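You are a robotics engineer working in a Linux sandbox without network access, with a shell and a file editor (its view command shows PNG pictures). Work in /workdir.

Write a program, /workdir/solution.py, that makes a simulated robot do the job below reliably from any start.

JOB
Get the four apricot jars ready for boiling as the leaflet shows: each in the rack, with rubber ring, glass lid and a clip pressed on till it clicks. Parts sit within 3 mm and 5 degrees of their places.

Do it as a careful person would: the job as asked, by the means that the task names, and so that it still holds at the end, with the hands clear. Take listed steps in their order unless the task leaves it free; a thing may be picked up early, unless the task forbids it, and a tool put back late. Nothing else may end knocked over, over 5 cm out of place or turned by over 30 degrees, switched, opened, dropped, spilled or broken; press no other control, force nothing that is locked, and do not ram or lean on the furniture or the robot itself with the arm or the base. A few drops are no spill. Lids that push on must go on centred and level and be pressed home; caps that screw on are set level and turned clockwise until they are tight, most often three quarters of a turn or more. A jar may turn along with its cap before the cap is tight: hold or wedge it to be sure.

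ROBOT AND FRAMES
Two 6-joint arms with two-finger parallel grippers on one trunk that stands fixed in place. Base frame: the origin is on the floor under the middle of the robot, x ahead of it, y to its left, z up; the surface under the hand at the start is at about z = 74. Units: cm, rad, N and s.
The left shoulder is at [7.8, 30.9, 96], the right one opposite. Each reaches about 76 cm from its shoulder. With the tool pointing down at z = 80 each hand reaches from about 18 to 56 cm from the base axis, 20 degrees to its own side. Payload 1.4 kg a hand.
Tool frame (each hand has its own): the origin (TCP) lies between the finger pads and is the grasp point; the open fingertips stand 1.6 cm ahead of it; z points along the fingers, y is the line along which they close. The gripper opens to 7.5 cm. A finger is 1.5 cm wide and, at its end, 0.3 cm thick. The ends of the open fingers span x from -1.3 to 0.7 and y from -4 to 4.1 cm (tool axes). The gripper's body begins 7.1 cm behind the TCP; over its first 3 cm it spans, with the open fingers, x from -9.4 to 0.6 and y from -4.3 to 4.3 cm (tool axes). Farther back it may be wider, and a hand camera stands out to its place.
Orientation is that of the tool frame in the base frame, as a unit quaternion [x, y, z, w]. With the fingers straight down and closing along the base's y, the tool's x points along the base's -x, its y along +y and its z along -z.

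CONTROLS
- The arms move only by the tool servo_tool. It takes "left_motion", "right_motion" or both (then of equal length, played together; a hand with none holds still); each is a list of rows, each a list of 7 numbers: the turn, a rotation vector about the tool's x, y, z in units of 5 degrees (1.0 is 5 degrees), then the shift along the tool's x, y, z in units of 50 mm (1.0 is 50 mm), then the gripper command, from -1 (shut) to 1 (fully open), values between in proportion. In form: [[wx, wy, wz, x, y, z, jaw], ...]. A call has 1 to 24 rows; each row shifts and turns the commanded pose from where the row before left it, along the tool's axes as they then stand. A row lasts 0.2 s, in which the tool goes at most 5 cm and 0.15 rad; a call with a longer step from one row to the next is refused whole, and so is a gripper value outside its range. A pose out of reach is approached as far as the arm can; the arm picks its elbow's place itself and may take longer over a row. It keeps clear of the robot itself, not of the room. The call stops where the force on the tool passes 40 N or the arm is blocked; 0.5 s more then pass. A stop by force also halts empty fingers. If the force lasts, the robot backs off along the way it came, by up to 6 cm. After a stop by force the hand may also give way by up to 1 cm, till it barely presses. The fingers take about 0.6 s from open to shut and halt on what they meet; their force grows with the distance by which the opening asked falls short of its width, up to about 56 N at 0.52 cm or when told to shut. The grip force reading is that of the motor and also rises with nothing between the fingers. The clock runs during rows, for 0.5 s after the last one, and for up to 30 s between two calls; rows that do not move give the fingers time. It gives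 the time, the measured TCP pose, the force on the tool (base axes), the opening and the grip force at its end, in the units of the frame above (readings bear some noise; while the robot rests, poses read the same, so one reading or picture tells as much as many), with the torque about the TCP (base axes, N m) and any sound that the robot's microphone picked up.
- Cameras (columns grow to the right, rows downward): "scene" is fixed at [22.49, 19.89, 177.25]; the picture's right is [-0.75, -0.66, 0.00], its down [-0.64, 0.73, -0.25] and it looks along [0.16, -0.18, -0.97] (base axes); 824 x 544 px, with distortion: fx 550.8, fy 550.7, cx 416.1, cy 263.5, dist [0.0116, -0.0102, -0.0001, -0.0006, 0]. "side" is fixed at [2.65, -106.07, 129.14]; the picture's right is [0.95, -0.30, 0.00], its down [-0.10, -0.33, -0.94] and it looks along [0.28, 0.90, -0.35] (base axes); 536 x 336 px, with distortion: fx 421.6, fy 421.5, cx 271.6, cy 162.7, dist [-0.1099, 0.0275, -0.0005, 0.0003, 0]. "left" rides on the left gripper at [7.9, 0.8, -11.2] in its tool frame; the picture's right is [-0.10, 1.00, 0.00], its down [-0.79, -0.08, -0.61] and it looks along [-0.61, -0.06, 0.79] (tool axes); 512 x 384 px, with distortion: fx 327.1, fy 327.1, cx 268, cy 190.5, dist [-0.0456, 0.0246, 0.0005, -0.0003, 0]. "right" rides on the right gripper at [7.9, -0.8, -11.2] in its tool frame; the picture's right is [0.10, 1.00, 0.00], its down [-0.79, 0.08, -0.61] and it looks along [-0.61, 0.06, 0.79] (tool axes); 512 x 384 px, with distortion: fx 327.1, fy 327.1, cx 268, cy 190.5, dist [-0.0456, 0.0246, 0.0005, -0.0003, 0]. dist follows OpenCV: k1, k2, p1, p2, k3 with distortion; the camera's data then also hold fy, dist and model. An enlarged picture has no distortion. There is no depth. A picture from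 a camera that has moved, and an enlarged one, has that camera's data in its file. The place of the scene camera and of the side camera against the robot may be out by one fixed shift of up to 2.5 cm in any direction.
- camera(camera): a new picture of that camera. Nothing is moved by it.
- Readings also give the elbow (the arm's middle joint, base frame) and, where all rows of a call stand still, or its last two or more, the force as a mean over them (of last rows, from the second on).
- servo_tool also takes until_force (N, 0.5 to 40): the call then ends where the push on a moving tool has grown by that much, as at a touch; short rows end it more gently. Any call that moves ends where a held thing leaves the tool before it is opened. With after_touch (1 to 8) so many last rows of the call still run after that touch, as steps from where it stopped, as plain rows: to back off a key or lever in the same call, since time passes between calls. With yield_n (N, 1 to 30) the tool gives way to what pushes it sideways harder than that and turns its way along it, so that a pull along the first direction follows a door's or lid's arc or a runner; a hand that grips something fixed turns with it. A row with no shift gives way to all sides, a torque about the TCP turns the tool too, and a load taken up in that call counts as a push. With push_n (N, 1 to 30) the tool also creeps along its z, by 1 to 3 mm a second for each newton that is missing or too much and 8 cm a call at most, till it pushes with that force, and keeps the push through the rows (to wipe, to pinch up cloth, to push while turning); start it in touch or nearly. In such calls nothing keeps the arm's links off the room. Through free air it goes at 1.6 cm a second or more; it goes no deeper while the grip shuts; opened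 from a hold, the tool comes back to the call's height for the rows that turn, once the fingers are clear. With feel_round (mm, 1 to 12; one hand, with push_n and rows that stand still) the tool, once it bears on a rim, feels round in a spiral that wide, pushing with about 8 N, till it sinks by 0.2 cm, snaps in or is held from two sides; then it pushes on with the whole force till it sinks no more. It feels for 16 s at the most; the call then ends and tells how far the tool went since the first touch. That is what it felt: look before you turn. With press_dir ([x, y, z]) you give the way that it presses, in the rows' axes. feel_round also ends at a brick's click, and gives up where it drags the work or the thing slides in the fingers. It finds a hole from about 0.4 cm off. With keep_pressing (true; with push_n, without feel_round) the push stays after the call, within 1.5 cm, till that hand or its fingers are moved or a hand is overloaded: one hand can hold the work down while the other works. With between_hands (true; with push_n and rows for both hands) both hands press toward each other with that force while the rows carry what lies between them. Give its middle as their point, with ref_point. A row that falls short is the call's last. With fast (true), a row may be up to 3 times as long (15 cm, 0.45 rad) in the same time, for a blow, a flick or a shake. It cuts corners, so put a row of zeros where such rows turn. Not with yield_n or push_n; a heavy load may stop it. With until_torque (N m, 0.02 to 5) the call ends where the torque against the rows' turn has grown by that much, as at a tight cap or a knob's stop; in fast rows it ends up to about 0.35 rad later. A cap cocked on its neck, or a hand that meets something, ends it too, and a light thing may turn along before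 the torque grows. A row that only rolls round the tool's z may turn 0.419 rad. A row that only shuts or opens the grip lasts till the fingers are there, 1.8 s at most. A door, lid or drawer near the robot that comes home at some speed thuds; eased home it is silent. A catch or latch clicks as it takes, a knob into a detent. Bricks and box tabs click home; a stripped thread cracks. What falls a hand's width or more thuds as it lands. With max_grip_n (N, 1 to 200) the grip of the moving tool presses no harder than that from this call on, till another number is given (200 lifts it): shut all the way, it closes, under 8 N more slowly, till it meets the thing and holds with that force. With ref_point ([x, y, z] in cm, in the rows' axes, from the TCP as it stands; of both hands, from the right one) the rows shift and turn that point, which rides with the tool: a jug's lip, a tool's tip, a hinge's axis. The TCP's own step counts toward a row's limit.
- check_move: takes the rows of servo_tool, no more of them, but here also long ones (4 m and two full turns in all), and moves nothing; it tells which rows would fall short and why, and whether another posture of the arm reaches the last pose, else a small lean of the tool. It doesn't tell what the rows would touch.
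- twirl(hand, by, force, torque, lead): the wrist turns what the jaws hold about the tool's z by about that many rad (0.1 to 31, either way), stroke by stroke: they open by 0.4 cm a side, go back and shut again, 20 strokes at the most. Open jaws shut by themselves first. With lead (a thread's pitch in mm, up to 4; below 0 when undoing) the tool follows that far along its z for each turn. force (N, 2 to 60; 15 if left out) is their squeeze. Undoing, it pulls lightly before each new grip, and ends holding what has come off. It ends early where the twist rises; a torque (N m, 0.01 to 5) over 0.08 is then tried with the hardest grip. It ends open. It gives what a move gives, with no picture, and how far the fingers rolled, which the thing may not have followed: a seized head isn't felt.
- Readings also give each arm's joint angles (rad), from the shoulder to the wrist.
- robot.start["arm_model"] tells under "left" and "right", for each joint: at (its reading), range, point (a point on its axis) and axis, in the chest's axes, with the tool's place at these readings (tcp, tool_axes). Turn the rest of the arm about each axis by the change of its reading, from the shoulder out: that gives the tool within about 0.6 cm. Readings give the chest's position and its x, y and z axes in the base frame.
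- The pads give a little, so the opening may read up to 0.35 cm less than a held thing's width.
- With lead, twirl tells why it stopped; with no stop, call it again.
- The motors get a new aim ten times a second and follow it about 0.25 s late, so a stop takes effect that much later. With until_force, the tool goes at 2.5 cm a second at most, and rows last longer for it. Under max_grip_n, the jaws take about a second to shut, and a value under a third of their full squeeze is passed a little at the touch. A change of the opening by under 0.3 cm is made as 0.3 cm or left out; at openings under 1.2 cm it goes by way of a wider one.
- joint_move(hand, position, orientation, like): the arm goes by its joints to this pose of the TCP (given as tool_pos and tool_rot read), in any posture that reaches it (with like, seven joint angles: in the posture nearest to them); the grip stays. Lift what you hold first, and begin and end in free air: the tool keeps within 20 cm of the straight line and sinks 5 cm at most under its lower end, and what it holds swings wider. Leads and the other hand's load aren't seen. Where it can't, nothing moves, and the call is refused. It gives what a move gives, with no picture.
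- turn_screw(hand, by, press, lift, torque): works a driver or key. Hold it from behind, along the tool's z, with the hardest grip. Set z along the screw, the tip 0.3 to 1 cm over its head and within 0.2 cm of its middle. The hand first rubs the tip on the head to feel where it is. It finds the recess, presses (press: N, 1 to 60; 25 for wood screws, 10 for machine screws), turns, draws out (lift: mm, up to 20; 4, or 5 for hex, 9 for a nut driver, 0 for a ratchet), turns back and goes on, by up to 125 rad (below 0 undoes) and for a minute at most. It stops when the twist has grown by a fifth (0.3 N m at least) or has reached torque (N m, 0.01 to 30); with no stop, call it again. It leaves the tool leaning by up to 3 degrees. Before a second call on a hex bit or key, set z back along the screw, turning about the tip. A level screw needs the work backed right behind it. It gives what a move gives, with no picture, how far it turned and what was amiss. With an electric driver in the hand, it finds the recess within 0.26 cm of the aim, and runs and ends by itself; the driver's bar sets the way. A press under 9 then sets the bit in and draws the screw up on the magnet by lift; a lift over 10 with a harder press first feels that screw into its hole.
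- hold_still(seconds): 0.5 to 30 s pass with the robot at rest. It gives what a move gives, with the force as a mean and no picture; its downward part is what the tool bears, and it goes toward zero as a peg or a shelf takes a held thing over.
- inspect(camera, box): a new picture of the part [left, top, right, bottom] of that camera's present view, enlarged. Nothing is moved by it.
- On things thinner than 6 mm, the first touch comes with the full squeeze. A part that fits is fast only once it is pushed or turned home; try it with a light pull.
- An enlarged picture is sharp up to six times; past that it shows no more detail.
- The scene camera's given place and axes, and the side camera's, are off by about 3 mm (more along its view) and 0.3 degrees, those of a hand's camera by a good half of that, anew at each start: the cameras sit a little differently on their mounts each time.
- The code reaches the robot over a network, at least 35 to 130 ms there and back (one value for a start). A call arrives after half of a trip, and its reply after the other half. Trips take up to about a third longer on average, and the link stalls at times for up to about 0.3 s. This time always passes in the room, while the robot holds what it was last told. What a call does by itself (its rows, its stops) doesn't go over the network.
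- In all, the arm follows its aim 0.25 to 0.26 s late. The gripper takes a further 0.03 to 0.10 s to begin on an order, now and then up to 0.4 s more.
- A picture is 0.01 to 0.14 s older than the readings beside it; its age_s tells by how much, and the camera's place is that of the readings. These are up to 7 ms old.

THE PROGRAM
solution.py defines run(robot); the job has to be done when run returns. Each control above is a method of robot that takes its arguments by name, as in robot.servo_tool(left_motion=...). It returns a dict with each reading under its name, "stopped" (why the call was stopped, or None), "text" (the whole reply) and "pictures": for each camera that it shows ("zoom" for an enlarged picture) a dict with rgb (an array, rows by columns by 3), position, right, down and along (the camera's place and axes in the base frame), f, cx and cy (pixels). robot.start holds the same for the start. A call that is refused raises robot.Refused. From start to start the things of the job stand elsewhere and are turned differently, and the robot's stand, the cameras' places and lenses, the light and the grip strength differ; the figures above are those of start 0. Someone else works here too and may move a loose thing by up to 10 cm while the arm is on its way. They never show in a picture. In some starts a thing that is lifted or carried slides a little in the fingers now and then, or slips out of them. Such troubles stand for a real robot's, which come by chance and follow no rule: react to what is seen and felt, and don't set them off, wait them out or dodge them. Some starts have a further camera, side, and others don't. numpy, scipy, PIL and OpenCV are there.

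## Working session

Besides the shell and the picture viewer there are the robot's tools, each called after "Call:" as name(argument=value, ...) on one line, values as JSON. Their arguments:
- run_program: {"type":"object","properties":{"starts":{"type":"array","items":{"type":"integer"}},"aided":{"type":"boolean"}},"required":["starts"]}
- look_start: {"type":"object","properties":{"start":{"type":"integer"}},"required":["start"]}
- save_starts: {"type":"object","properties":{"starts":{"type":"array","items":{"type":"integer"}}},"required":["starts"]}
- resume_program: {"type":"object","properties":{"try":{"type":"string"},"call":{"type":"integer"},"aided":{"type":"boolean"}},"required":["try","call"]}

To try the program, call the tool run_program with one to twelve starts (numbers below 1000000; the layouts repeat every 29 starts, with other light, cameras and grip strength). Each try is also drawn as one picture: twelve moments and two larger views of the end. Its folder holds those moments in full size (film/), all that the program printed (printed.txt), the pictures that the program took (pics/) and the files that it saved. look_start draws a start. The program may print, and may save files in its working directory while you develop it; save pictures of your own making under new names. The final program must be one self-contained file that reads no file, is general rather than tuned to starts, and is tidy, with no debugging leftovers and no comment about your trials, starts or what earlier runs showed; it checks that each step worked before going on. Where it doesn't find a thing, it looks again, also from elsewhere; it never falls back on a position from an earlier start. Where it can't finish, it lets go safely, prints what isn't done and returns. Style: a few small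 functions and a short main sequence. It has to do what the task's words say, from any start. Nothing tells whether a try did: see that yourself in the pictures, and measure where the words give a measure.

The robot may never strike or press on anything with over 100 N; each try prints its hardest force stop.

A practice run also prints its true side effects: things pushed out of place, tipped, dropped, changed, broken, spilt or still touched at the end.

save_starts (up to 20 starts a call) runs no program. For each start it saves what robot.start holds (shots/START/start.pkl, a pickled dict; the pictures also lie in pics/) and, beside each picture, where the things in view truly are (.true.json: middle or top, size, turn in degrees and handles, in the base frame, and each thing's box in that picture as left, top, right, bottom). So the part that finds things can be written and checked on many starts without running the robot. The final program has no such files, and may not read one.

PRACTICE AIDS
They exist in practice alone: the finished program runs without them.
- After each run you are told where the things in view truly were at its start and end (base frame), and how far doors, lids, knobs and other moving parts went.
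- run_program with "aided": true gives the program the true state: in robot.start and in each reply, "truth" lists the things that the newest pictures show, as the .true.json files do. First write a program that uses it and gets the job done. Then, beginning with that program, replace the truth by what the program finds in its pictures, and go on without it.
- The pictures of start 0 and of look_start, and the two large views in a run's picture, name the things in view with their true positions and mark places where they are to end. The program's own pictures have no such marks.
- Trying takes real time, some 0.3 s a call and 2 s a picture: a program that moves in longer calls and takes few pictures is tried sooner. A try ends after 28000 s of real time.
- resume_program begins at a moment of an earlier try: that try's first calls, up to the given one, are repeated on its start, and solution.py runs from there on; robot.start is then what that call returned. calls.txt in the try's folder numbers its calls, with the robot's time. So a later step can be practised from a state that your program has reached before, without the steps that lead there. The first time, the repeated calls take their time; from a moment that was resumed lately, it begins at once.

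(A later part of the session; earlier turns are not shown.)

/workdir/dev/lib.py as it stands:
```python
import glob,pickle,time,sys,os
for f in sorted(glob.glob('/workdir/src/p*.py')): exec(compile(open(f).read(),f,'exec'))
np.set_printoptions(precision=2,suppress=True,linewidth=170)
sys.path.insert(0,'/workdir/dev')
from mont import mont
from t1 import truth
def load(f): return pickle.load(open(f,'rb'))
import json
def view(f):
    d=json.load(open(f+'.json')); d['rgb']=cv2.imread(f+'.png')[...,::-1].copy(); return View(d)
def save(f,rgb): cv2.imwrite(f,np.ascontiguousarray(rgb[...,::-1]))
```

```bash
cd /workdir; cat src/p8_skills.py src/p9_main.py; cat dev/harness.py
```

```text
# ---------------------------------------------------------------- getting to know the arms

def park(room, arm):
    if norm(arm.miss(PARK[arm.side])) > 6:
        travel(room, arm, PARK[arm.side])


def find_fingers(arm):
    """Correct the camera's mount by where the open fingers show in its picture."""
    tips = search(arm.look(apply(arm.T, CUBE * [1, 4.8, 2])), "fingers", [arm.T], 0.8, [0.003] * 3 + [0.4] * 3)
    if tips.score > 0.45:
        arm.mount = inv(tips.T) @ arm.T @ arm.mount


def outlooks(room, arm):
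    """Roomy poses from which the hand's camera sees the rack, with their joint angles."""
    middle, obstacles, found = room.rack[:3, 3], room.obstacles(), []
    for yaw, back, z, lean in itertools.product(YAWS, (0, 7, 14, 22, 30), (88, 95), (0.1, 0.35, 0.6)):
        T = aim(yaw, lean, middle * [1, 1, 0] + rot(Z * yaw) @ [-back, 0, z])
        u, view = arm.solve(T, 0.2), View(arm.wide.picture, T @ arm.mount)
        if u is not None and view.inside(view.project(middle), 70) and min(clearance(T, OPEN, obstacles)) > 5:
            found.append((u, T))
    return found


def sight_rack(room, arm, trust, zoom=True):
    """The hand camera's true pose and its weight, judged by the rack's holes; None if too few show."""
    view = arm.look(apply(room.rack, circle(12, 0)) if zoom else None)
    match = match_holes(view, room.rack, trust)
    if match is None or len(match[0]) < 12:
        return None
    arm.white = white_of(view, room.rack) if not arm.sightings else arm.white
    return camera_from_holes(view, room.rack, *match)


def calibrate(room, arm, count):
    """Learn the arm's errors from looks at the rack out of postures that differ as much as they can."""
    find_fingers(arm)
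    options, visited = outlooks(room, arm), []
    while options and len(arm.sightings) < count and len(visited) < count + 4:
        if arm.sightings:
            u, T = max(options, key=lambda option: min(norm((option[0] - other) * [1.5, 1.5, 1.5, 1, 1, 0.6]) for other in visited))
        else:
            u, T = min(options, key=lambda option: norm(option[1][:3, 3] - room.rack[:3, 3] - Z * 30) + 5 * abs(option[0][5]))
        options = [option for option in options if norm(option[0] - u) > 0.2]
        visited.append(u)
        with contextlib.suppress(Trouble):
            travel(room, arm, T)
            sighting = sight_rack(room, arm, 1.0 if arm.sightings else 0.2, zoom=bool(arm.sightings))
            if sighting:
                arm.learn(*sighting)
    park(room, arm)


def look_around(room, kind):
    """Search with the hands' cameras for what the fixed camera does not show."""
    sides = [(room.left, 34), (room.right, -20)][::1 if kind in ("jar", "ring") else -1]
    for arm, y in sides:
        for yaw in (0, 0.9, -0.9):
            if room.missing(kind):
                travel(room, arm, aim(yaw, 0.15, (31, y, 95)))
                room.find(arm, arm.look(), [kind], 2)
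        park(room, arm)


# ---------------------------------------------------------------- taking and setting down

LYING = {"jar": [np.eye(3), rot(Y * np.pi / 2), rot(X * np.pi / 2)], "ring": [np.eye(3)], "lid": [np.eye(3)], "clip": [rot(X * roll * DEG) for roll in (0, 65, 90, -65, -90, 180)]}
DROP = {"jar": -0.2, "ring": 1.25, "lid": 0.1, "clip": 0.1}
IN_VIEW = {"jar": 0.75, "ring": 1.0, "lid": 1.0, "clip": 1.0}
GATE = {"jar": 3.6, "ring": 1.5, "lid": 1.8, "clip": 3.0}


def close_up(arm, kind, T):
    return arm.look(Thing(kind, T).middle + CUBE * [4.3, 4.3, 4.5 if kind == "jar" else 2])


def locate(arm, kind, T, within=1.5, others=()):
    """The thing expected at T as the hand's camera sees it from here, or None."""
    view = close_up(arm, kind, T)
    thing = search(view, kind, [T], within, [0.08] * 3 + [0.4] * 3)
    if len(others) and (thing.score < 0.45 or kind == "jar" and lying(thing)):
        thing = max(thing, search(view, kind, [T, *others], within, [0.1] * 3 + [0.5] * 3), key=lambda thing: thing.score)
    return thing if thing.score > SURE else None


def expect(arm, thing, within):
    seen = locate(arm, thing.kind, thing.T, within)
    if seen is None:
        raise Trouble("a %s is not where it was seen" % thing.kind)
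    return seen


def vantage(room, arm, hover, points, share):
    """The nearest pose behind a hover from which the hand's camera sees that share of the points."""
    ahead, obstacles = unit((hover @ arm.mount)[:3, 2] * [1, 1, 0]), cKDTree(room.obstacles())

    def rate(T):
        view, way = View(arm.wide.picture, T @ arm.mount), norm(T - hover)
        free = way == 0 or arm.solve(T, 0.03) is not None and leeway(arm, T, obstacles) > 1.2
        return min(view.inside(view.project(points), 8).mean(), share) - 0.015 * way - (not free)

    return best([shift(Z * up - ahead * back) @ hover for back in range(0, 21, 2) for up in (0, 4)], rate)[1]


def sink(arm, T, point, height):
    """From a hover, bring a point of the hand to that height straight above where T has it."""
    if norm(arm.miss(T, point)[:2]) > 0.6:
        arm.go(arm.above(T, point, max(height + 1.5, -arm.miss(T, point)[2])))
    above = arm.above(T, point, height)
    stopped = arm.stroke(above, point)
    arm.trim(above, point)
    return stopped


def lower(arm, T, point, gate):
    """Straight down from a hover till the point of the hand is where T has it, lined up at the gate's height."""
    stopped = sink(arm, T, point, gate) or arm.stroke(T, point, speed=0.7)
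    if not stopped and arm.miss(T, point)[2] < -0.15:
        stopped = arm.stroke(T, point)
    if stopped or arm.miss(T, point)[2] < -0.6:
        raise Trouble("the %s hand met something on its way down" % arm.side)
    arm.trim(T, point)


def rise(arm, height, point=(0, 0, 0)):
    arm.stroke(shift(Z * height) @ arm.T, point, speed=1.5)


def sits(thing, seat, play):
    """Whether a thing is level and down in its seat, and no farther than play from its middle."""
    off = thing.middle - Thing(thing.kind, seat).middle
    return norm(off[:2]) < play and abs(off[2]) < 0.45 and thing.tilt < 4.5 * DEG


def found_seated(room, thing):
    """Note a thing as seated if it turns out to sit in a holder that was left in doubt."""
    for holder in list(room.touched):
        if room.due(holder) == thing.kind != "clip" and sits(thing, room.seat(thing.kind, holder), 0.7):
            room.settle(thing, holder)
    return thing.holder is not None


def grounded(room, arm, thing):
    """A thin thing's distance is hard to see: slide it along the line of sight till it about rests on the top."""
    gap, ray = (thing.points[:, 2] - room.floor(thing.points)).min(), thing.middle - (arm.T @ arm.mount)[:3, 3]
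    return shift(ray / ray[2] * (np.clip(gap, -0.2, 0.2) - gap) * (abs(gap) < 2)) @ thing.T


def approach(room, arm, thing, T, pad):
    """Hover over a thing with the hand at T in its frame; tells whether it lies as was thought."""
    travel(room, arm, vantage(room, arm, arm.above(thing.T @ T, pad, HOVER), thing.points, IN_VIEW[thing.kind]))
    others = [Thing(thing.kind, resting(thing.kind, R, thing.foot)) for R in rests(thing.kind)]
    seen = locate(arm, thing.kind, thing.T, 2.5, [other.T for other in others if thing.kind == "clip" or lying(other) == lying(thing)])
    if seen is None or any(clash(seen, other) for other in room.things if other is not thing):
        room.mirages = room.mirages + [thing] if thing.score < 0.3 else room.mirages
        raise Trouble("a %s is not where it was seen" % thing.kind)
    if thing.kind == "clip":
        seen.T = grounded(room, arm, seen)
    change, thing.T, thing.score = inv(thing.T) @ seen.T, seen.T, seen.score
    return not found_seated(room, thing) and norm(change[:3, 3]) < 2 and norm(rotvec(change)) < 14 * DEG


def open_gap(arm, ring, grip):
    """Push a ring against its peg, so that a finger fits in on the other side."""
    lower(arm, ring.T @ astride(grip), grip.pad, 2.0)
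    arm.jaws(5.8, rows=2)
    arm.jaws(6.6)
    rise(arm, 3.0, grip.pad)
    arm.jaws(grip.opening)
    arm.go(arm.above(ring.T @ grip.T, grip.pad, 4.5))
    arm.stroke(arm.above(ring.T @ grip.T, grip.pad, 2.5), grip.pad)
    ring.T = expect(arm, ring, 1.5).T


def take_hold(room, arm, thing, grip):
    """Shut the fingers on a thing; from here on it is the arm's load."""
    arm.jaws(0, grip.force)
    if not grip.widths[0] < arm.width < grip.widths[1]:
        arm.jaws(grip.opening, rows=2)
        raise Trouble("the fingers missed a %s" % thing.kind)
    held = inv(arm.T) @ thing.T
    if thing.kind == "clip":
        across = held[:3, np.abs(held[1, :3]).argmax()]
        held = shift(grip.pad) @ turn(np.cross(across, Y) * np.sign(across[1])) @ shift(-grip.pad) @ held
    arm.source = thing.T
    arm.load, arm.grip = Thing(thing.kind, shift(-Y * apply(held @ grip.T, grip.pad)[1]) @ held), grip
    room.things = [other for other in room.things if other is not thing]


def pick(room, arm, thing, grip):
    """Lift a thing; False if it lay otherwise than was thought, so that the move has to be planned again."""
    arm.jaws(OPEN if thing.kind == "ring" else grip.opening)
    if not approach(room, arm, thing, astride(grip) if thing.kind == "ring" else grip.T, grip.pad):
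        return False
    if thing.kind == "ring":
        open_gap(arm, thing, grip)
        if found_seated(room, thing):
            return False
    lower(arm, thing.T @ grip.T, grip.pad, 1.5 if thing.kind == "ring" else 2.5)
    take_hold(room, arm, thing, grip)
    rise(arm, 4.0, grip.pad)
    return True


def check_load(arm):
    """See how the load sits in the fingers now."""
    load, T, pad = arm.load, arm.T, shift(arm.grip.pad)
    view = close_up(arm, load.kind, T @ load.T)
    slides = ([np.eye(4)] + [shift(way) for way in (0.6 * X, -0.6 * X, -0.6 * Z, 0.6 * Z, 1.2 * Z)]
              + [pad @ turn(Y * angle) @ inv(pad) for angle in (0.2, -0.2, 0.45, -0.45)])
    fits = [fit(view, load.kind, T @ slide @ load.T, [0.05, 0.08, 0.05, 0.3, 0.08, 0.3], T[:3, :3]) for slide in slides]
    seen = max(fits, key=lambda thing: thing.score + 0.03 * (thing is fits[0]))
    if seen.score < 0.17 or seen.colour < 0.06 or arm.width < arm.grip.widths[0]:
        raise Trouble("a %s has slipped in the fingers" % load.kind)
    load.T = inv(T) @ seen.T


def hold_over(room, arm, goal):
    travel(room, arm, arm.above(goal @ inv(arm.load.T), arm.load.T[:3, 3], HOVER + (arm.load.kind == "clip")))
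    check_load(arm)


def carry(room, arm, goals):
    """Bring the load over the handiest of the goals, and return that one."""
    rating, goal = best_goal(room, arm, arm.load, arm.load.T, arm.grip.opening, goals)
    if rating == -np.inf:
        raise Trouble("the %s cannot be set down as it is held" % arm.load.kind)
    hold_over(room, arm, goal)
    return goal


def release(room, arm):
    """Let go of the load and rise; it is a loose thing again."""
    thing = Thing(arm.load.kind, arm.T @ arm.load.T, 1.0)
    arm.jaws(max(arm.grip.opening, 1.6), rows=2)
    arm.load = None
    room.things.append(thing)
    rise(arm, HOVER - 0.5, arm.grip.pad)
    return thing


def set_down(room, arm, goals):
    goal = carry(room, arm, goals)
    lower(arm, goal @ inv(arm.load.T), arm.load.T[:3, 3], 2.5)
    thing = release(room, arm)
    thing.T = settled(thing.kind, goal)


def hand_over(room, holder):
    """Pass the clip from the right hand to the left, which takes it across its legs; returns its goals."""
    giver, taker = room.right, room.left
    check_load(giver)
    grip, goals = plan_take(room, holder)
    travel(room, giver, plan_meeting(room, grip))
    check_load(giver)
    clip = Thing("clip", giver.T @ giver.load.T)
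    taker.jaws(OPEN)
    travel(room, taker, taker.above(clip.T @ grip.T, grip.pad, HOVER))
    clip = expect(taker, clip, 2.5)
    sink(taker, clip.T @ grip.T, grip.pad, 3.5)
    clip = expect(taker, clip, 1.0)
    lower(taker, clip.T @ grip.T, grip.pad, 2.5)
    take_hold(room, taker, clip, grip)
    giver.jaws(4.0, rows=2)
    giver.load = None
    giver.go(giver.T @ shift(-Z * 7), speed=2)
    park(room, giver)
    return goals


# ---------------------------------------------------------------- putting the jars together

def true_seat(room, arm, kind, holder):
    """The seat's place as the hand's camera shows it: by the rack's holes for a jar, else by the part below."""
    seat = room.seat(kind, holder)[:3, 3]
    if kind == "jar":
        travel(room, arm, vantage(room, arm, arm.T, apply(room.rack, DISC), 0.6))
        sighting = sight_rack(room, arm, 0.3)
        place = sighting and apply(arm.T @ arm.mount @ inv(sighting[0]), seat)
    else:
        below = room.stack(holder)[-1]
        seen, top = locate(arm, below.kind, below.T, 1.0), JAR_TOP * (below.kind == "jar")
        place = seen and apply(seen.T, Z * top) + Z * (SEAT[kind] - SEAT[below.kind] - top)
    if place is None or norm(place - seat) > 1.0:
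        room.doubt(holder)
        raise Trouble("the seat for a %s is not where it was" % kind)
    return place


def press(arm):
    """Push the held clip straight down, harder and harder, till it is heard to snap on."""
    point = arm.load.T[:3, 3]
    arm.stroke(shift(-Z * 0.5) @ arm.T, point)
    start, touch = arm.u, arm.T
    for force in range(5, 33, 3):
        stopped = arm.bear(start, point, [force] * 3)
        snapped = "snap" in arm.reply["text"]
        if snapped or stopped or norm(arm.miss(touch, point)[:2]) > 0.5 + 0.025 * force:
            break
    arm.bear(start, point, force * (not stopped) * np.array([0.6, 0.3, 0.1, 0, 0]))
    return snapped


def seat_load(room, arm, holder):
    """Bring the load down into its seat, a clip till it snaps on; returns its pose there."""
    kind = arm.load.kind
    goal = carry(room, arm, turned(room.seat(kind, holder), kind))
    goal = pose(goal[:3, :3], true_seat(room, arm, kind, holder))
    if norm((goal - arm.T @ arm.load.T)[:2, 3]) > 1.6:
        hold_over(room, arm, goal)
    room.touched.add(holder)
    lower(arm, shift(Z * DROP[kind]) @ goal @ inv(arm.load.T), arm.load.T[:3, 3], GATE[kind])
    if kind == "clip" and not press(arm):
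        raise Trouble("a clip did not snap on")
    return goal


def install(room, arm, holder):
    """Put the load in its seat and check that it sits there."""
    goal = seat_load(room, arm, holder)
    thing = release(room, arm)
    travel(room, arm, vantage(room, arm, arm.T, thing.points, IN_VIEW[thing.kind]))
    seen = locate(arm, thing.kind, goal)
    if thing.kind != "clip" and not (seen and sits(seen, goal, 0.8 if thing.kind == "jar" else 0.4)):
        raise Trouble("a %s does not sit right" % thing.kind)
    room.settle(thing, holder)


def advance(room, kind, holder):
    """Make one move towards getting a thing of that kind into the holder."""
    if not room.loose(kind):
        look_around(room, kind)
    move = plan(room, kind, holder)
    park(room, room.right if move.arm is room.left else room.left)
    if not pick(room, move.arm, move.thing, move.grip):
        return
    arm, goals = (move.arm, move.goals) if move.goals else (room.left, hand_over(room, holder))
    if norm(goals[0][:3, 3] - room.seat(kind, holder)[:3, 3]) < 1:
        install(room, arm, holder)
    else:
        set_down(room, arm, goals)


def clear_hands(room):
    """After a trouble: get both hands out of the way and empty."""
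    for arm in (room.right, room.left):
        if arm.T[2, 3] < 92:
            arm.jaws(arm.asked)
            rise(arm, 5.0)
        if arm.load and arm.width < arm.grip.widths[0]:
            arm.load = None
        if arm.load:
            with contextlib.suppress(Trouble):
                check_load(arm)
            put_aside(room, arm)
        park(room, arm)


def put_aside(room, arm):
    """Set the load down where it came from if that was a flat place, else on the nearest free spot."""
    load, source = arm.load, Thing(arm.load.kind, arm.source).points
    spots = list(itertools.islice(free_spots(room, load, arm.T[:2, 3]), 12))
    if load.kind != "ring" and source[:, 2].min() < MAT + 0.6:
        spots.insert(0, np.r_[source.mean(0)[:2], room.floor(source).max()])
    lie = [rot(Z * yaw) @ R for yaw in YAWS for R in LYING[load.kind]]
    for spot in spots:
        rating, goal = best_goal(room, arm, load, load.T, arm.grip.opening, [resting(load.kind, R, spot) for R in lie])
        if rating > -np.inf:
            travel(room, arm, arm.above(goal @ inv(load.T), load.T[:3, 3], 4))
            arm.stroke(goal @ inv(load.T), load.T[:3, 3])
            release(room, arm)
            return
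    raise Trouble("there is no place for the %s in the %s hand" % (load.kind, arm.side))


# ---------------------------------------------------------------- the job

def open_steps(room):
    """What is left to do, in the leaflet's order; the far holders come first."""
    holders = np.argsort(-norm(apply(room.rack, HOLDERS) - room.left.base, axis=1))
    return [(kind, holder) for level, kind in enumerate(KINDS) for holder in holders if len(room.stack(holder)) <= level]


def prepare(room):
    for arm in (room.left, room.right):
        arm.resync()
        arm.go(PARK[arm.side])
    room.survey()
    calibrate(room, room.left, 7)
    calibrate(room, room.right, 7)


def run(robot):
    room = Room(robot)
    prepare(room)
    troubled = False
    for _ in range(60):
        if not open_steps(room):
            break
        try:
            if troubled:
                clear_hands(room)
                room.survey()
                troubled = False
            advance(room, *open_steps(room)[0])
        except Trouble as trouble:
            print(trouble)
            troubled, room.unease = True, min(room.unease + 0.05, 0.3)
    clear_hands(room)
    print("not done: %s" % open_steps(room) if open_steps(room) else "all four jars are ready")
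import lib, traceback, copy
from lib import *
G=lib.__dict__
class S: pass
st=S(); st.n=0; st.truth=[]; st.t=0; st.cp=0; st.room=None; st.off=np.zeros(3); st.t0=time.time(); st.pics=True
def log(*a):
    with open('log.txt','a') as f: print('%4d'%st.n,*a,file=f)
class Count:
    def __init__(s,r): s.r=r; s.start=r.start; s.Refused=r.Refused
    def __getattr__(s,k):
        f=getattr(s.r,k)
        def g(**kw):
            out=f(**kw); st.n+=1; st.t=out.get('t',st.t)
            if out.get('truth') and out.get('pictures'): st.truth=out['truth']
            for l in out.get('text','').split('\n'):
                if l.startswith('heard'): log('   SOUND',l)
                elif k=='servo_tool' and l.strip() and not l.startswith(('t:','left_','right_','chest')) and 'stopped in' not in l and 'joints allow' not in l and 'stops so far' not in l: log('   TEXT',l[:260])
            if out.get('stopped'): log('   STOP',out['stopped'])
            return out
        return g
def bbc(th): return apply(th.T,{'jar':Z*4.2,'clip':-Z*0.87}.get(th.kind,0*Z))
def true_near(kind,p):
    L=[t for t in st.truth if t['name'].split()[-1]==kind]
    t=min(L,key=lambda t:norm(np.array(t['centre'])+st.off-p),default=None)
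    return None if t is None or norm(np.array(t['centre'])+st.off-p)>3 else dict(t,p=np.array(t['centre'])+st.off)
def hook(name,after=None,before=None,owner=None):
    f=getattr(owner,name) if owner else G[name]
    def g(*a,**k):
        if before: before(*a,**k)
        r=f(*a,**k)
        if after: after(r,*a,**k)
        return r
    if owner: setattr(owner,name,g)
    else: G[name]=g
st.hist=[]
def after_search(th,view,kind,*a,**k): st.last=(view,th); st.hist=st.hist[-3:]+[st.last]
hook('search',after_search)
def overlay(tag):
    view,th=st.last; im=np.ascontiguousarray(view.rgb[...,::-1]); p,_=outline(th.kind,apply(inv(th.T),view.T[:3,3]))
    for q in view.project(apply(th.T,p)): cv2.circle(im,tuple(int(c) for c in np.clip(q,-999,2999)*8),7,(0,255,0),-1,cv2.LINE_AA,3)
    os.makedirs('ov',exist_ok=True); cv2.imwrite('ov/%04d_%s.jpg'%(st.n,tag),im)
def after_locate(r,arm,kind,T,*a,**k):
    th=st.last[1]; t=true_near(kind,bbc(th)); who=sys._getframe(2).f_code.co_name; who=sys._getframe(3).f_code.co_name if who in ('g','expect') else who
    log('  see %-10s %-4s s%.2f'%(who,kind,th.score),'d',th.T[:3,3]-T[:3,3],'r%.0f tilt %.1f'%(norm(rotvec(inv(T)@th.T))/DEG,th.tilt/DEG),*(('err',bbc(th)-t['p'],'T',t['tilt']) if t else ()),'' if r else 'NONE')
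    overlay(who+'_'+kind); dump(who+'_'+kind,st.last[0],guess=T,found=th.T,tool=arm.T)
hook('locate',after_locate)
st.fits=[]
def after_fit(r,view,*a,**k): st.fits=st.fits[-9:]+[(view,r)]
hook('fit',after_fit)
def dump(tag,view,**k):
    os.makedirs('dump',exist_ok=True); pickle.dump(dict(pic=view.picture,T=view.T,white=view.white,truth=st.truth,off=st.off,**k),open('dump/%04d_%s.pkl'%(st.n,tag),'wb'))
_cl=G['check_load']
def check_load(arm):
    old=arm.load.T.copy()
    try: _cl(arm)
    finally:
        k=max(range(10),key=lambda k:st.fits[k][1].score+0.03*(k==0)); st.last=st.fits[k]; th=st.last[1]; t=true_near(th.kind,bbc(th)); new=inv(arm.T)@th.T
        log('  load %s #%d s%.2f (%.2f) w%.2f'%(th.kind,k,th.score,st.fits[0][1].score,arm.width),'d',apply(new,SHAPE[th.kind].mean(0))-apply(old,SHAPE[th.kind].mean(0)),'r',(rotvec(new@inv(old))/DEG).round(0),'tilt %.1f'%(th.tilt/DEG),*(('err',bbc(th)-t['p'],'T',t['tilt']) if t else ())); overlay('load_'+th.kind); dump('load_'+th.kind,st.last[0],tool=arm.T,old=old,found=th.T)
G['check_load']=check_load
_tr=G['travel']
def travel(room,arm,goal):
    try: _tr(room,arm,goal)
    except Trouble as e: log('  TRAVEL',e,'goal',goal[:3,3],arm.solve(goal,-0.04),'at',arm.T[:3,3],arm.u); raise
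G['travel']=travel
def after_identify(r,room,cam,kinds,spot):
    st.last=max(st.hist[-len(kinds):],key=lambda l:l[1].score); th=st.last[1]; kind=th.kind; t=true_near(kind,bbc(th))
    if not r or th.score<0.3 or (t and (norm(bbc(th)-t['p'])>1.3 or abs(t['tilt']-th.tilt/DEG)>15)): log('  id',kind,r,'s%.2f'%th.score,th.middle,'tilt %.0f'%(th.tilt/DEG),*(('err',bbc(th)-t['p'],t['tilt']) if t else ())); overlay('id_'+kind)
hook('identify',after_identify,owner=Room)
def after_rack(r,room):
    t=[t for t in st.truth if 'rack' in t['name']]
    if t and not st.off.any(): st.off=np.r_[room.rack[:2,3]-t[0]['centre'][:2],0]
    log('rack',room.rack[:3,3],'%.1f'%(heading(room.rack[:3,0])/DEG),st.off)
hook('find_rack',after_rack,owner=Room)
hook('survey',lambda r,room: log('SURVEY',[(k,len(room.loose(k)),room.missing(k)) for k in KINDS]),owner=Room)
def before_learn(arm,C,W): st.inn=((C@inv(arm.mount))[:3,3]-arm.T[:3,3],rotvec(inv(arm.T)@C@inv(arm.mount))/DEG)
hook('learn',lambda r,arm,C,W: log('  cal',arm.side,arm.T[:3,3].round(0),*st.inn,'fit',np.array([norm(arm.misfit(s,arm.error)) for s in arm.sightings]).round(1)),before_learn,owner=Arm)
hook('find_fingers',lambda r,arm: log('fingers',arm.side,'%.2f'%st.last[1].score,(inv(arm.T)@st.last[1].T)[:3,3]))
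def lean_of(T): return 'yaw %.0f lean %.0f'%(heading(T[:3,1])/DEG-90,np.arccos(-T[2,2])/DEG)
hook('plan',lambda m,room,kind,holder: log('PLAN',kind,holder,m.arm.side,m.thing.middle.round(1),'tilt %.0f'%(m.thing.tilt/DEG),lean_of(m.thing.T@m.grip.T),'r%.1f'%m.rating,*(() if m.goal is None else ('to',m.goal[:3,3].round(1),lean_of(m.goal@m.grip.T))),'t %.0f cpu %.0f'%(st.t,time.process_time())))
hook('plan_meeting',lambda r,room,grip: log('  handover',r[:3,3],lean_of(r),'take lean %.2f'%-grip.T[2,0]))
hook('lower',lambda r,arm,T,point,gate: log('  lowered miss',arm.miss(T,point),(rotvec(T@inv(arm.T))/DEG).round(1),'F',arm.reply[arm.side+'_contact_force']))
hook('take_hold',lambda r,room,arm,thing,grip: log('  hold',arm.side,arm.width,'miss',arm.miss(thing.T@grip.T,grip.pad)))
hook('true_seat',lambda r,room,arm,kind,holder: log('  seat d',r-room.seat(kind,holder)[:3,3]))
def after_bear(r,arm,start,point,forces): log('    bear %.0f'%forces[0],apply(forward(arm.u,arm.base),point)-apply(forward(start,arm.base),point),arm.reply[arm.side+'_contact_force'])
hook('bear',after_bear,owner=Arm)
hook('grounded',lambda r,room,arm,thing: log('  grounded',r[:3,3]-thing.T[:3,3]))
def after_install(r,room,arm,holder):
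    th=room.stack(holder)[-1]; t=true_near(th.kind,bbc(th)); j=true_near('jar',room.seat('jar',holder)[:3,3]+Z*4.2)
    if t: log('  DONE',th.kind,'true off',t['p']-bbc(th) if th.kind=='jar' or not j else t['p']-j['p'],'tilt',t['tilt'],'yaw',t['yaw'] if th.kind=='clip' else '')
hook('install',after_install)
def checkpoint(room,*a):
    r=room.scene.robot; objs=(room.scene,room.left,room.right)
    for o in objs: o.robot=None
    c=copy.deepcopy(room)
    for o in objs: o.robot=r
    for o in (c.scene,c.left,c.right): o.wide.rgb=o.wide.rgb[...,:0]; o.wide.picture=dict(o.wide.picture,rgb=o.wide.rgb); o.wide.cache={}
    os.makedirs('cp',exist_ok=True); pickle.dump((c,st.off),open('cp/%d.pkl'%st.n,'wb'))
hook('advance',before=checkpoint)
st.troubles=0
def _print(*a):
    log('TROUBLE/PRINT',*a); st.troubles+=1
    if st.troubles>st.most: log('END t %.0f cpu %.0f wall %.0f'%(st.t,time.process_time(),time.time()-st.t0)); raise Enough
class Enough(BaseException): pass
G['print']=_print
def run(robot,resume=None,limit=None,most=3):
    st.most=most
    robot=Count(robot)
    if limit:
        f=G['open_steps']; G['open_steps']=lambda room: [s for s in f(room) if limit(s)]
    if resume:
        room,st.off=load('/workdir/runs/%s/cp/%d.pkl'%resume); st.n=resume[1]
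        for o in (room.scene,room.left,room.right): o.robot=robot
        if not hasattr(room,'pegs'):
            room.pegs=[]; room.touched=set()
            for t in room.things: t.colour=1.0
        cls=G['Room']; G['Room']=lambda robot: room; G['prepare']=lambda room: G.update(Room=cls)
    try: G['run'](robot)
    except Enough: pass
    except Exception: log(traceback.format_exc()); raise
    finally: log('END t %.0f cpu %.0f wall %.0f'%(st.t,time.process_time(),time.time()-st.t0))
def survey_only(robot):
    robot=Count(robot); st.most=99
    room=Room(robot)
    for arm in (room.left,room.right): arm.resync(); arm.go(PARK[arm.side])
    room.survey()
    for t in room.things:
        tr=true_near(t.kind,bbc(t)); log(t.kind,t.middle.round(1),'s%.2f c%.2f tilt %.0f'%(t.score,t.colour,t.tilt/DEG),*(('err',(bbc(t)-tr['p']).round(1),tr['tilt']) if tr else ('NOTRUTH',)))
    st.n=0; checkpoint(room)
def at_press(robot,resume,fn):
    """run till the press, checkpoint there, then call fn(room,arm)"""
    def press(arm,*a):
        checkpoint(st.room); fn(st.room,arm,*a); raise Enough
    G['press']=press; hook('advance',before=lambda room,*a: setattr(st,'room',room))
    run(robot,resume=resume,most=1)
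def from_cp(robot,resume,fn):
    robot=Count(robot); st.most=99
    room,st.off=load('/workdir/runs/%s/cp/%d.pkl'%resume); st.n=resume[1]; st.room=room
    for o in (room.scene,room.left,room.right): o.robot=robot
    fn(room)
```

```bash
cd /workdir; ls dev tmp | head -120; cat dev/lib.py dev/ed.py dev/stub.sh dev/lg.sh; ls runs | tail -12; ls shots | head -40
```

```text
dev:
__pycache__
arm0.py
b1.py
base.py
c1.py
c2.py
d1.py
d2.py
d3.py
d4.py
d5.py
d6.py
dry.py
dryall.sh
ed.py
exp.py
f1.py
f2.py
f3.py
f4.py
h1.py
h2.py
harness.py
j1.py
k1.py
k2.py
kin.py
l1.py
l2.py
last.sh
lf.py
lg.sh
lib.py
m1.py
m2.py
mont.py
p1.py
py
r1.py
r2.py
r3.py
r4.py
r5.py
reach.py
s1.py
stub.sh
t1.py
t2.py
why.py
x1.py

tmp:
L1.png
L13.png
L15.png
L16.png
L19.png
L2.png
L21.png
L24.png
L3.png
L4.png
L7.png
L8.png
a.png
a.txt
b.png
b.txt
c.py
clip_hand.png
clip_tiles.png
e.py
fail0_clip.pkl
fail10_clip.pkl
fail11_clip.pkl
fail12_clip.pkl
fail13.pkl
fail13_clip.pkl
fail14_clip.pkl
fail15_clip.pkl
fail15_lid.pkl
fail17_clip.pkl
fail18_clip.pkl
fail19.pkl
fail19_clip.pkl
fail19_lid.pkl
fail1_clip.pkl
fail20_clip.pkl
fail21_clip.pkl
fail22_clip.pkl
fail23_clip.pkl
fail23_lid.pkl
fail24_clip.pkl
fail25_clip.pkl
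fail26_clip.pkl
fail27.pkl
fail27_clip.pkl
fail27_lid.pkl
fail28_clip.pkl
fail2_clip.pkl
fail3.pkl
fail3_clip.pkl
fail3_lid.pkl
fail5_clip.pkl
fail6_clip.pkl
fail6_lid.pkl
fail8_clip.pkl
fail9_clip.pkl
fix0.pkl
fix1.pkl
fix10.pkl
fix11.pkl
fix12.pkl
fix13.pkl
fix14.pkl
fix15.pkl
fix16.pkl
fix17.pkl
fix18.pkl
import glob,pickle,time,sys,os
for f in sorted(glob.glob('/workdir/src/p*.py')): exec(compile(open(f).read(),f,'exec'))
np.set_printoptions(precision=2,suppress=True,linewidth=170)
sys.path.insert(0,'/workdir/dev')
from mont import mont
from t1 import truth
def load(f): return pickle.load(open(f,'rb'))
import json
def view(f):
    d=json.load(open(f+'.json')); d['rgb']=cv2.imread(f+'.png')[...,::-1].copy(); return View(d)
def save(f,rgb): cv2.imwrite(f,np.ascontiguousarray(rgb[...,::-1]))
def sub(f,a,b,n=1):
    f=f if '/' in f else __import__('glob').glob('/workdir/src/%s*.py'%f)[0]
    s=open(f).read(); assert a in s,(f,a); open(f,'w').write(s.replace(a,b,n))
def redo(f,name,new):
    """replace a top-level function (or method if name starts with 4 spaces)"""
    import re
    f=f if '/' in f else __import__('glob').glob('/workdir/src/%s*.py'%f)[0]
    s=open(f).read(); ind=name[:len(name)-len(name.lstrip())]
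    a=re.search(r'^%sdef %s\('%(ind,name.strip()),s,re.M).start()
    m=re.search(r'\n\n+(?=%s)'%(r' {0,4}\S' if ind else r'\S'),s[a:])
    b=a+m.start()+1 if m else len(s)
    open(f,'w').write(s[:a]+new.lstrip('\n')+s[b:])
#!/bin/bash
cat > /workdir/solution.py <<F
import os; os.environ['OMP_NUM_THREADS']='1'; os.environ['OPENBLAS_NUM_THREADS']='1'
import sys; sys.path.insert(0,'/workdir/dev')
import harness
def run(robot): harness.$1
F
/workdir/dev/py -c "import solution" && echo stub ok
#!/bin/bash
# lg.sh run start [from-pattern]
f=/workdir/runs/$1_start$2/log.txt
grep -v "^  File\|^    [a-z~^]\|^     " $f | awk -v p="${3:-.}" 'f||$0~p{f=1;print}' | sed 's/\[ */[/g; s/  */ /g; s/ \]/]/g' | cut -c1-200
035_start7
036_start7
037_start7
038_start7
039_start1
039_start11
039_start13
039_start2
039_start4
039_start6
039_start8
039_start9
0
1
10
11
12
13
14
15
16
17
18
19
2
20
21
22
23
24
25
26
27
28
29
3
30
31
4
5
6
7
8
9
```

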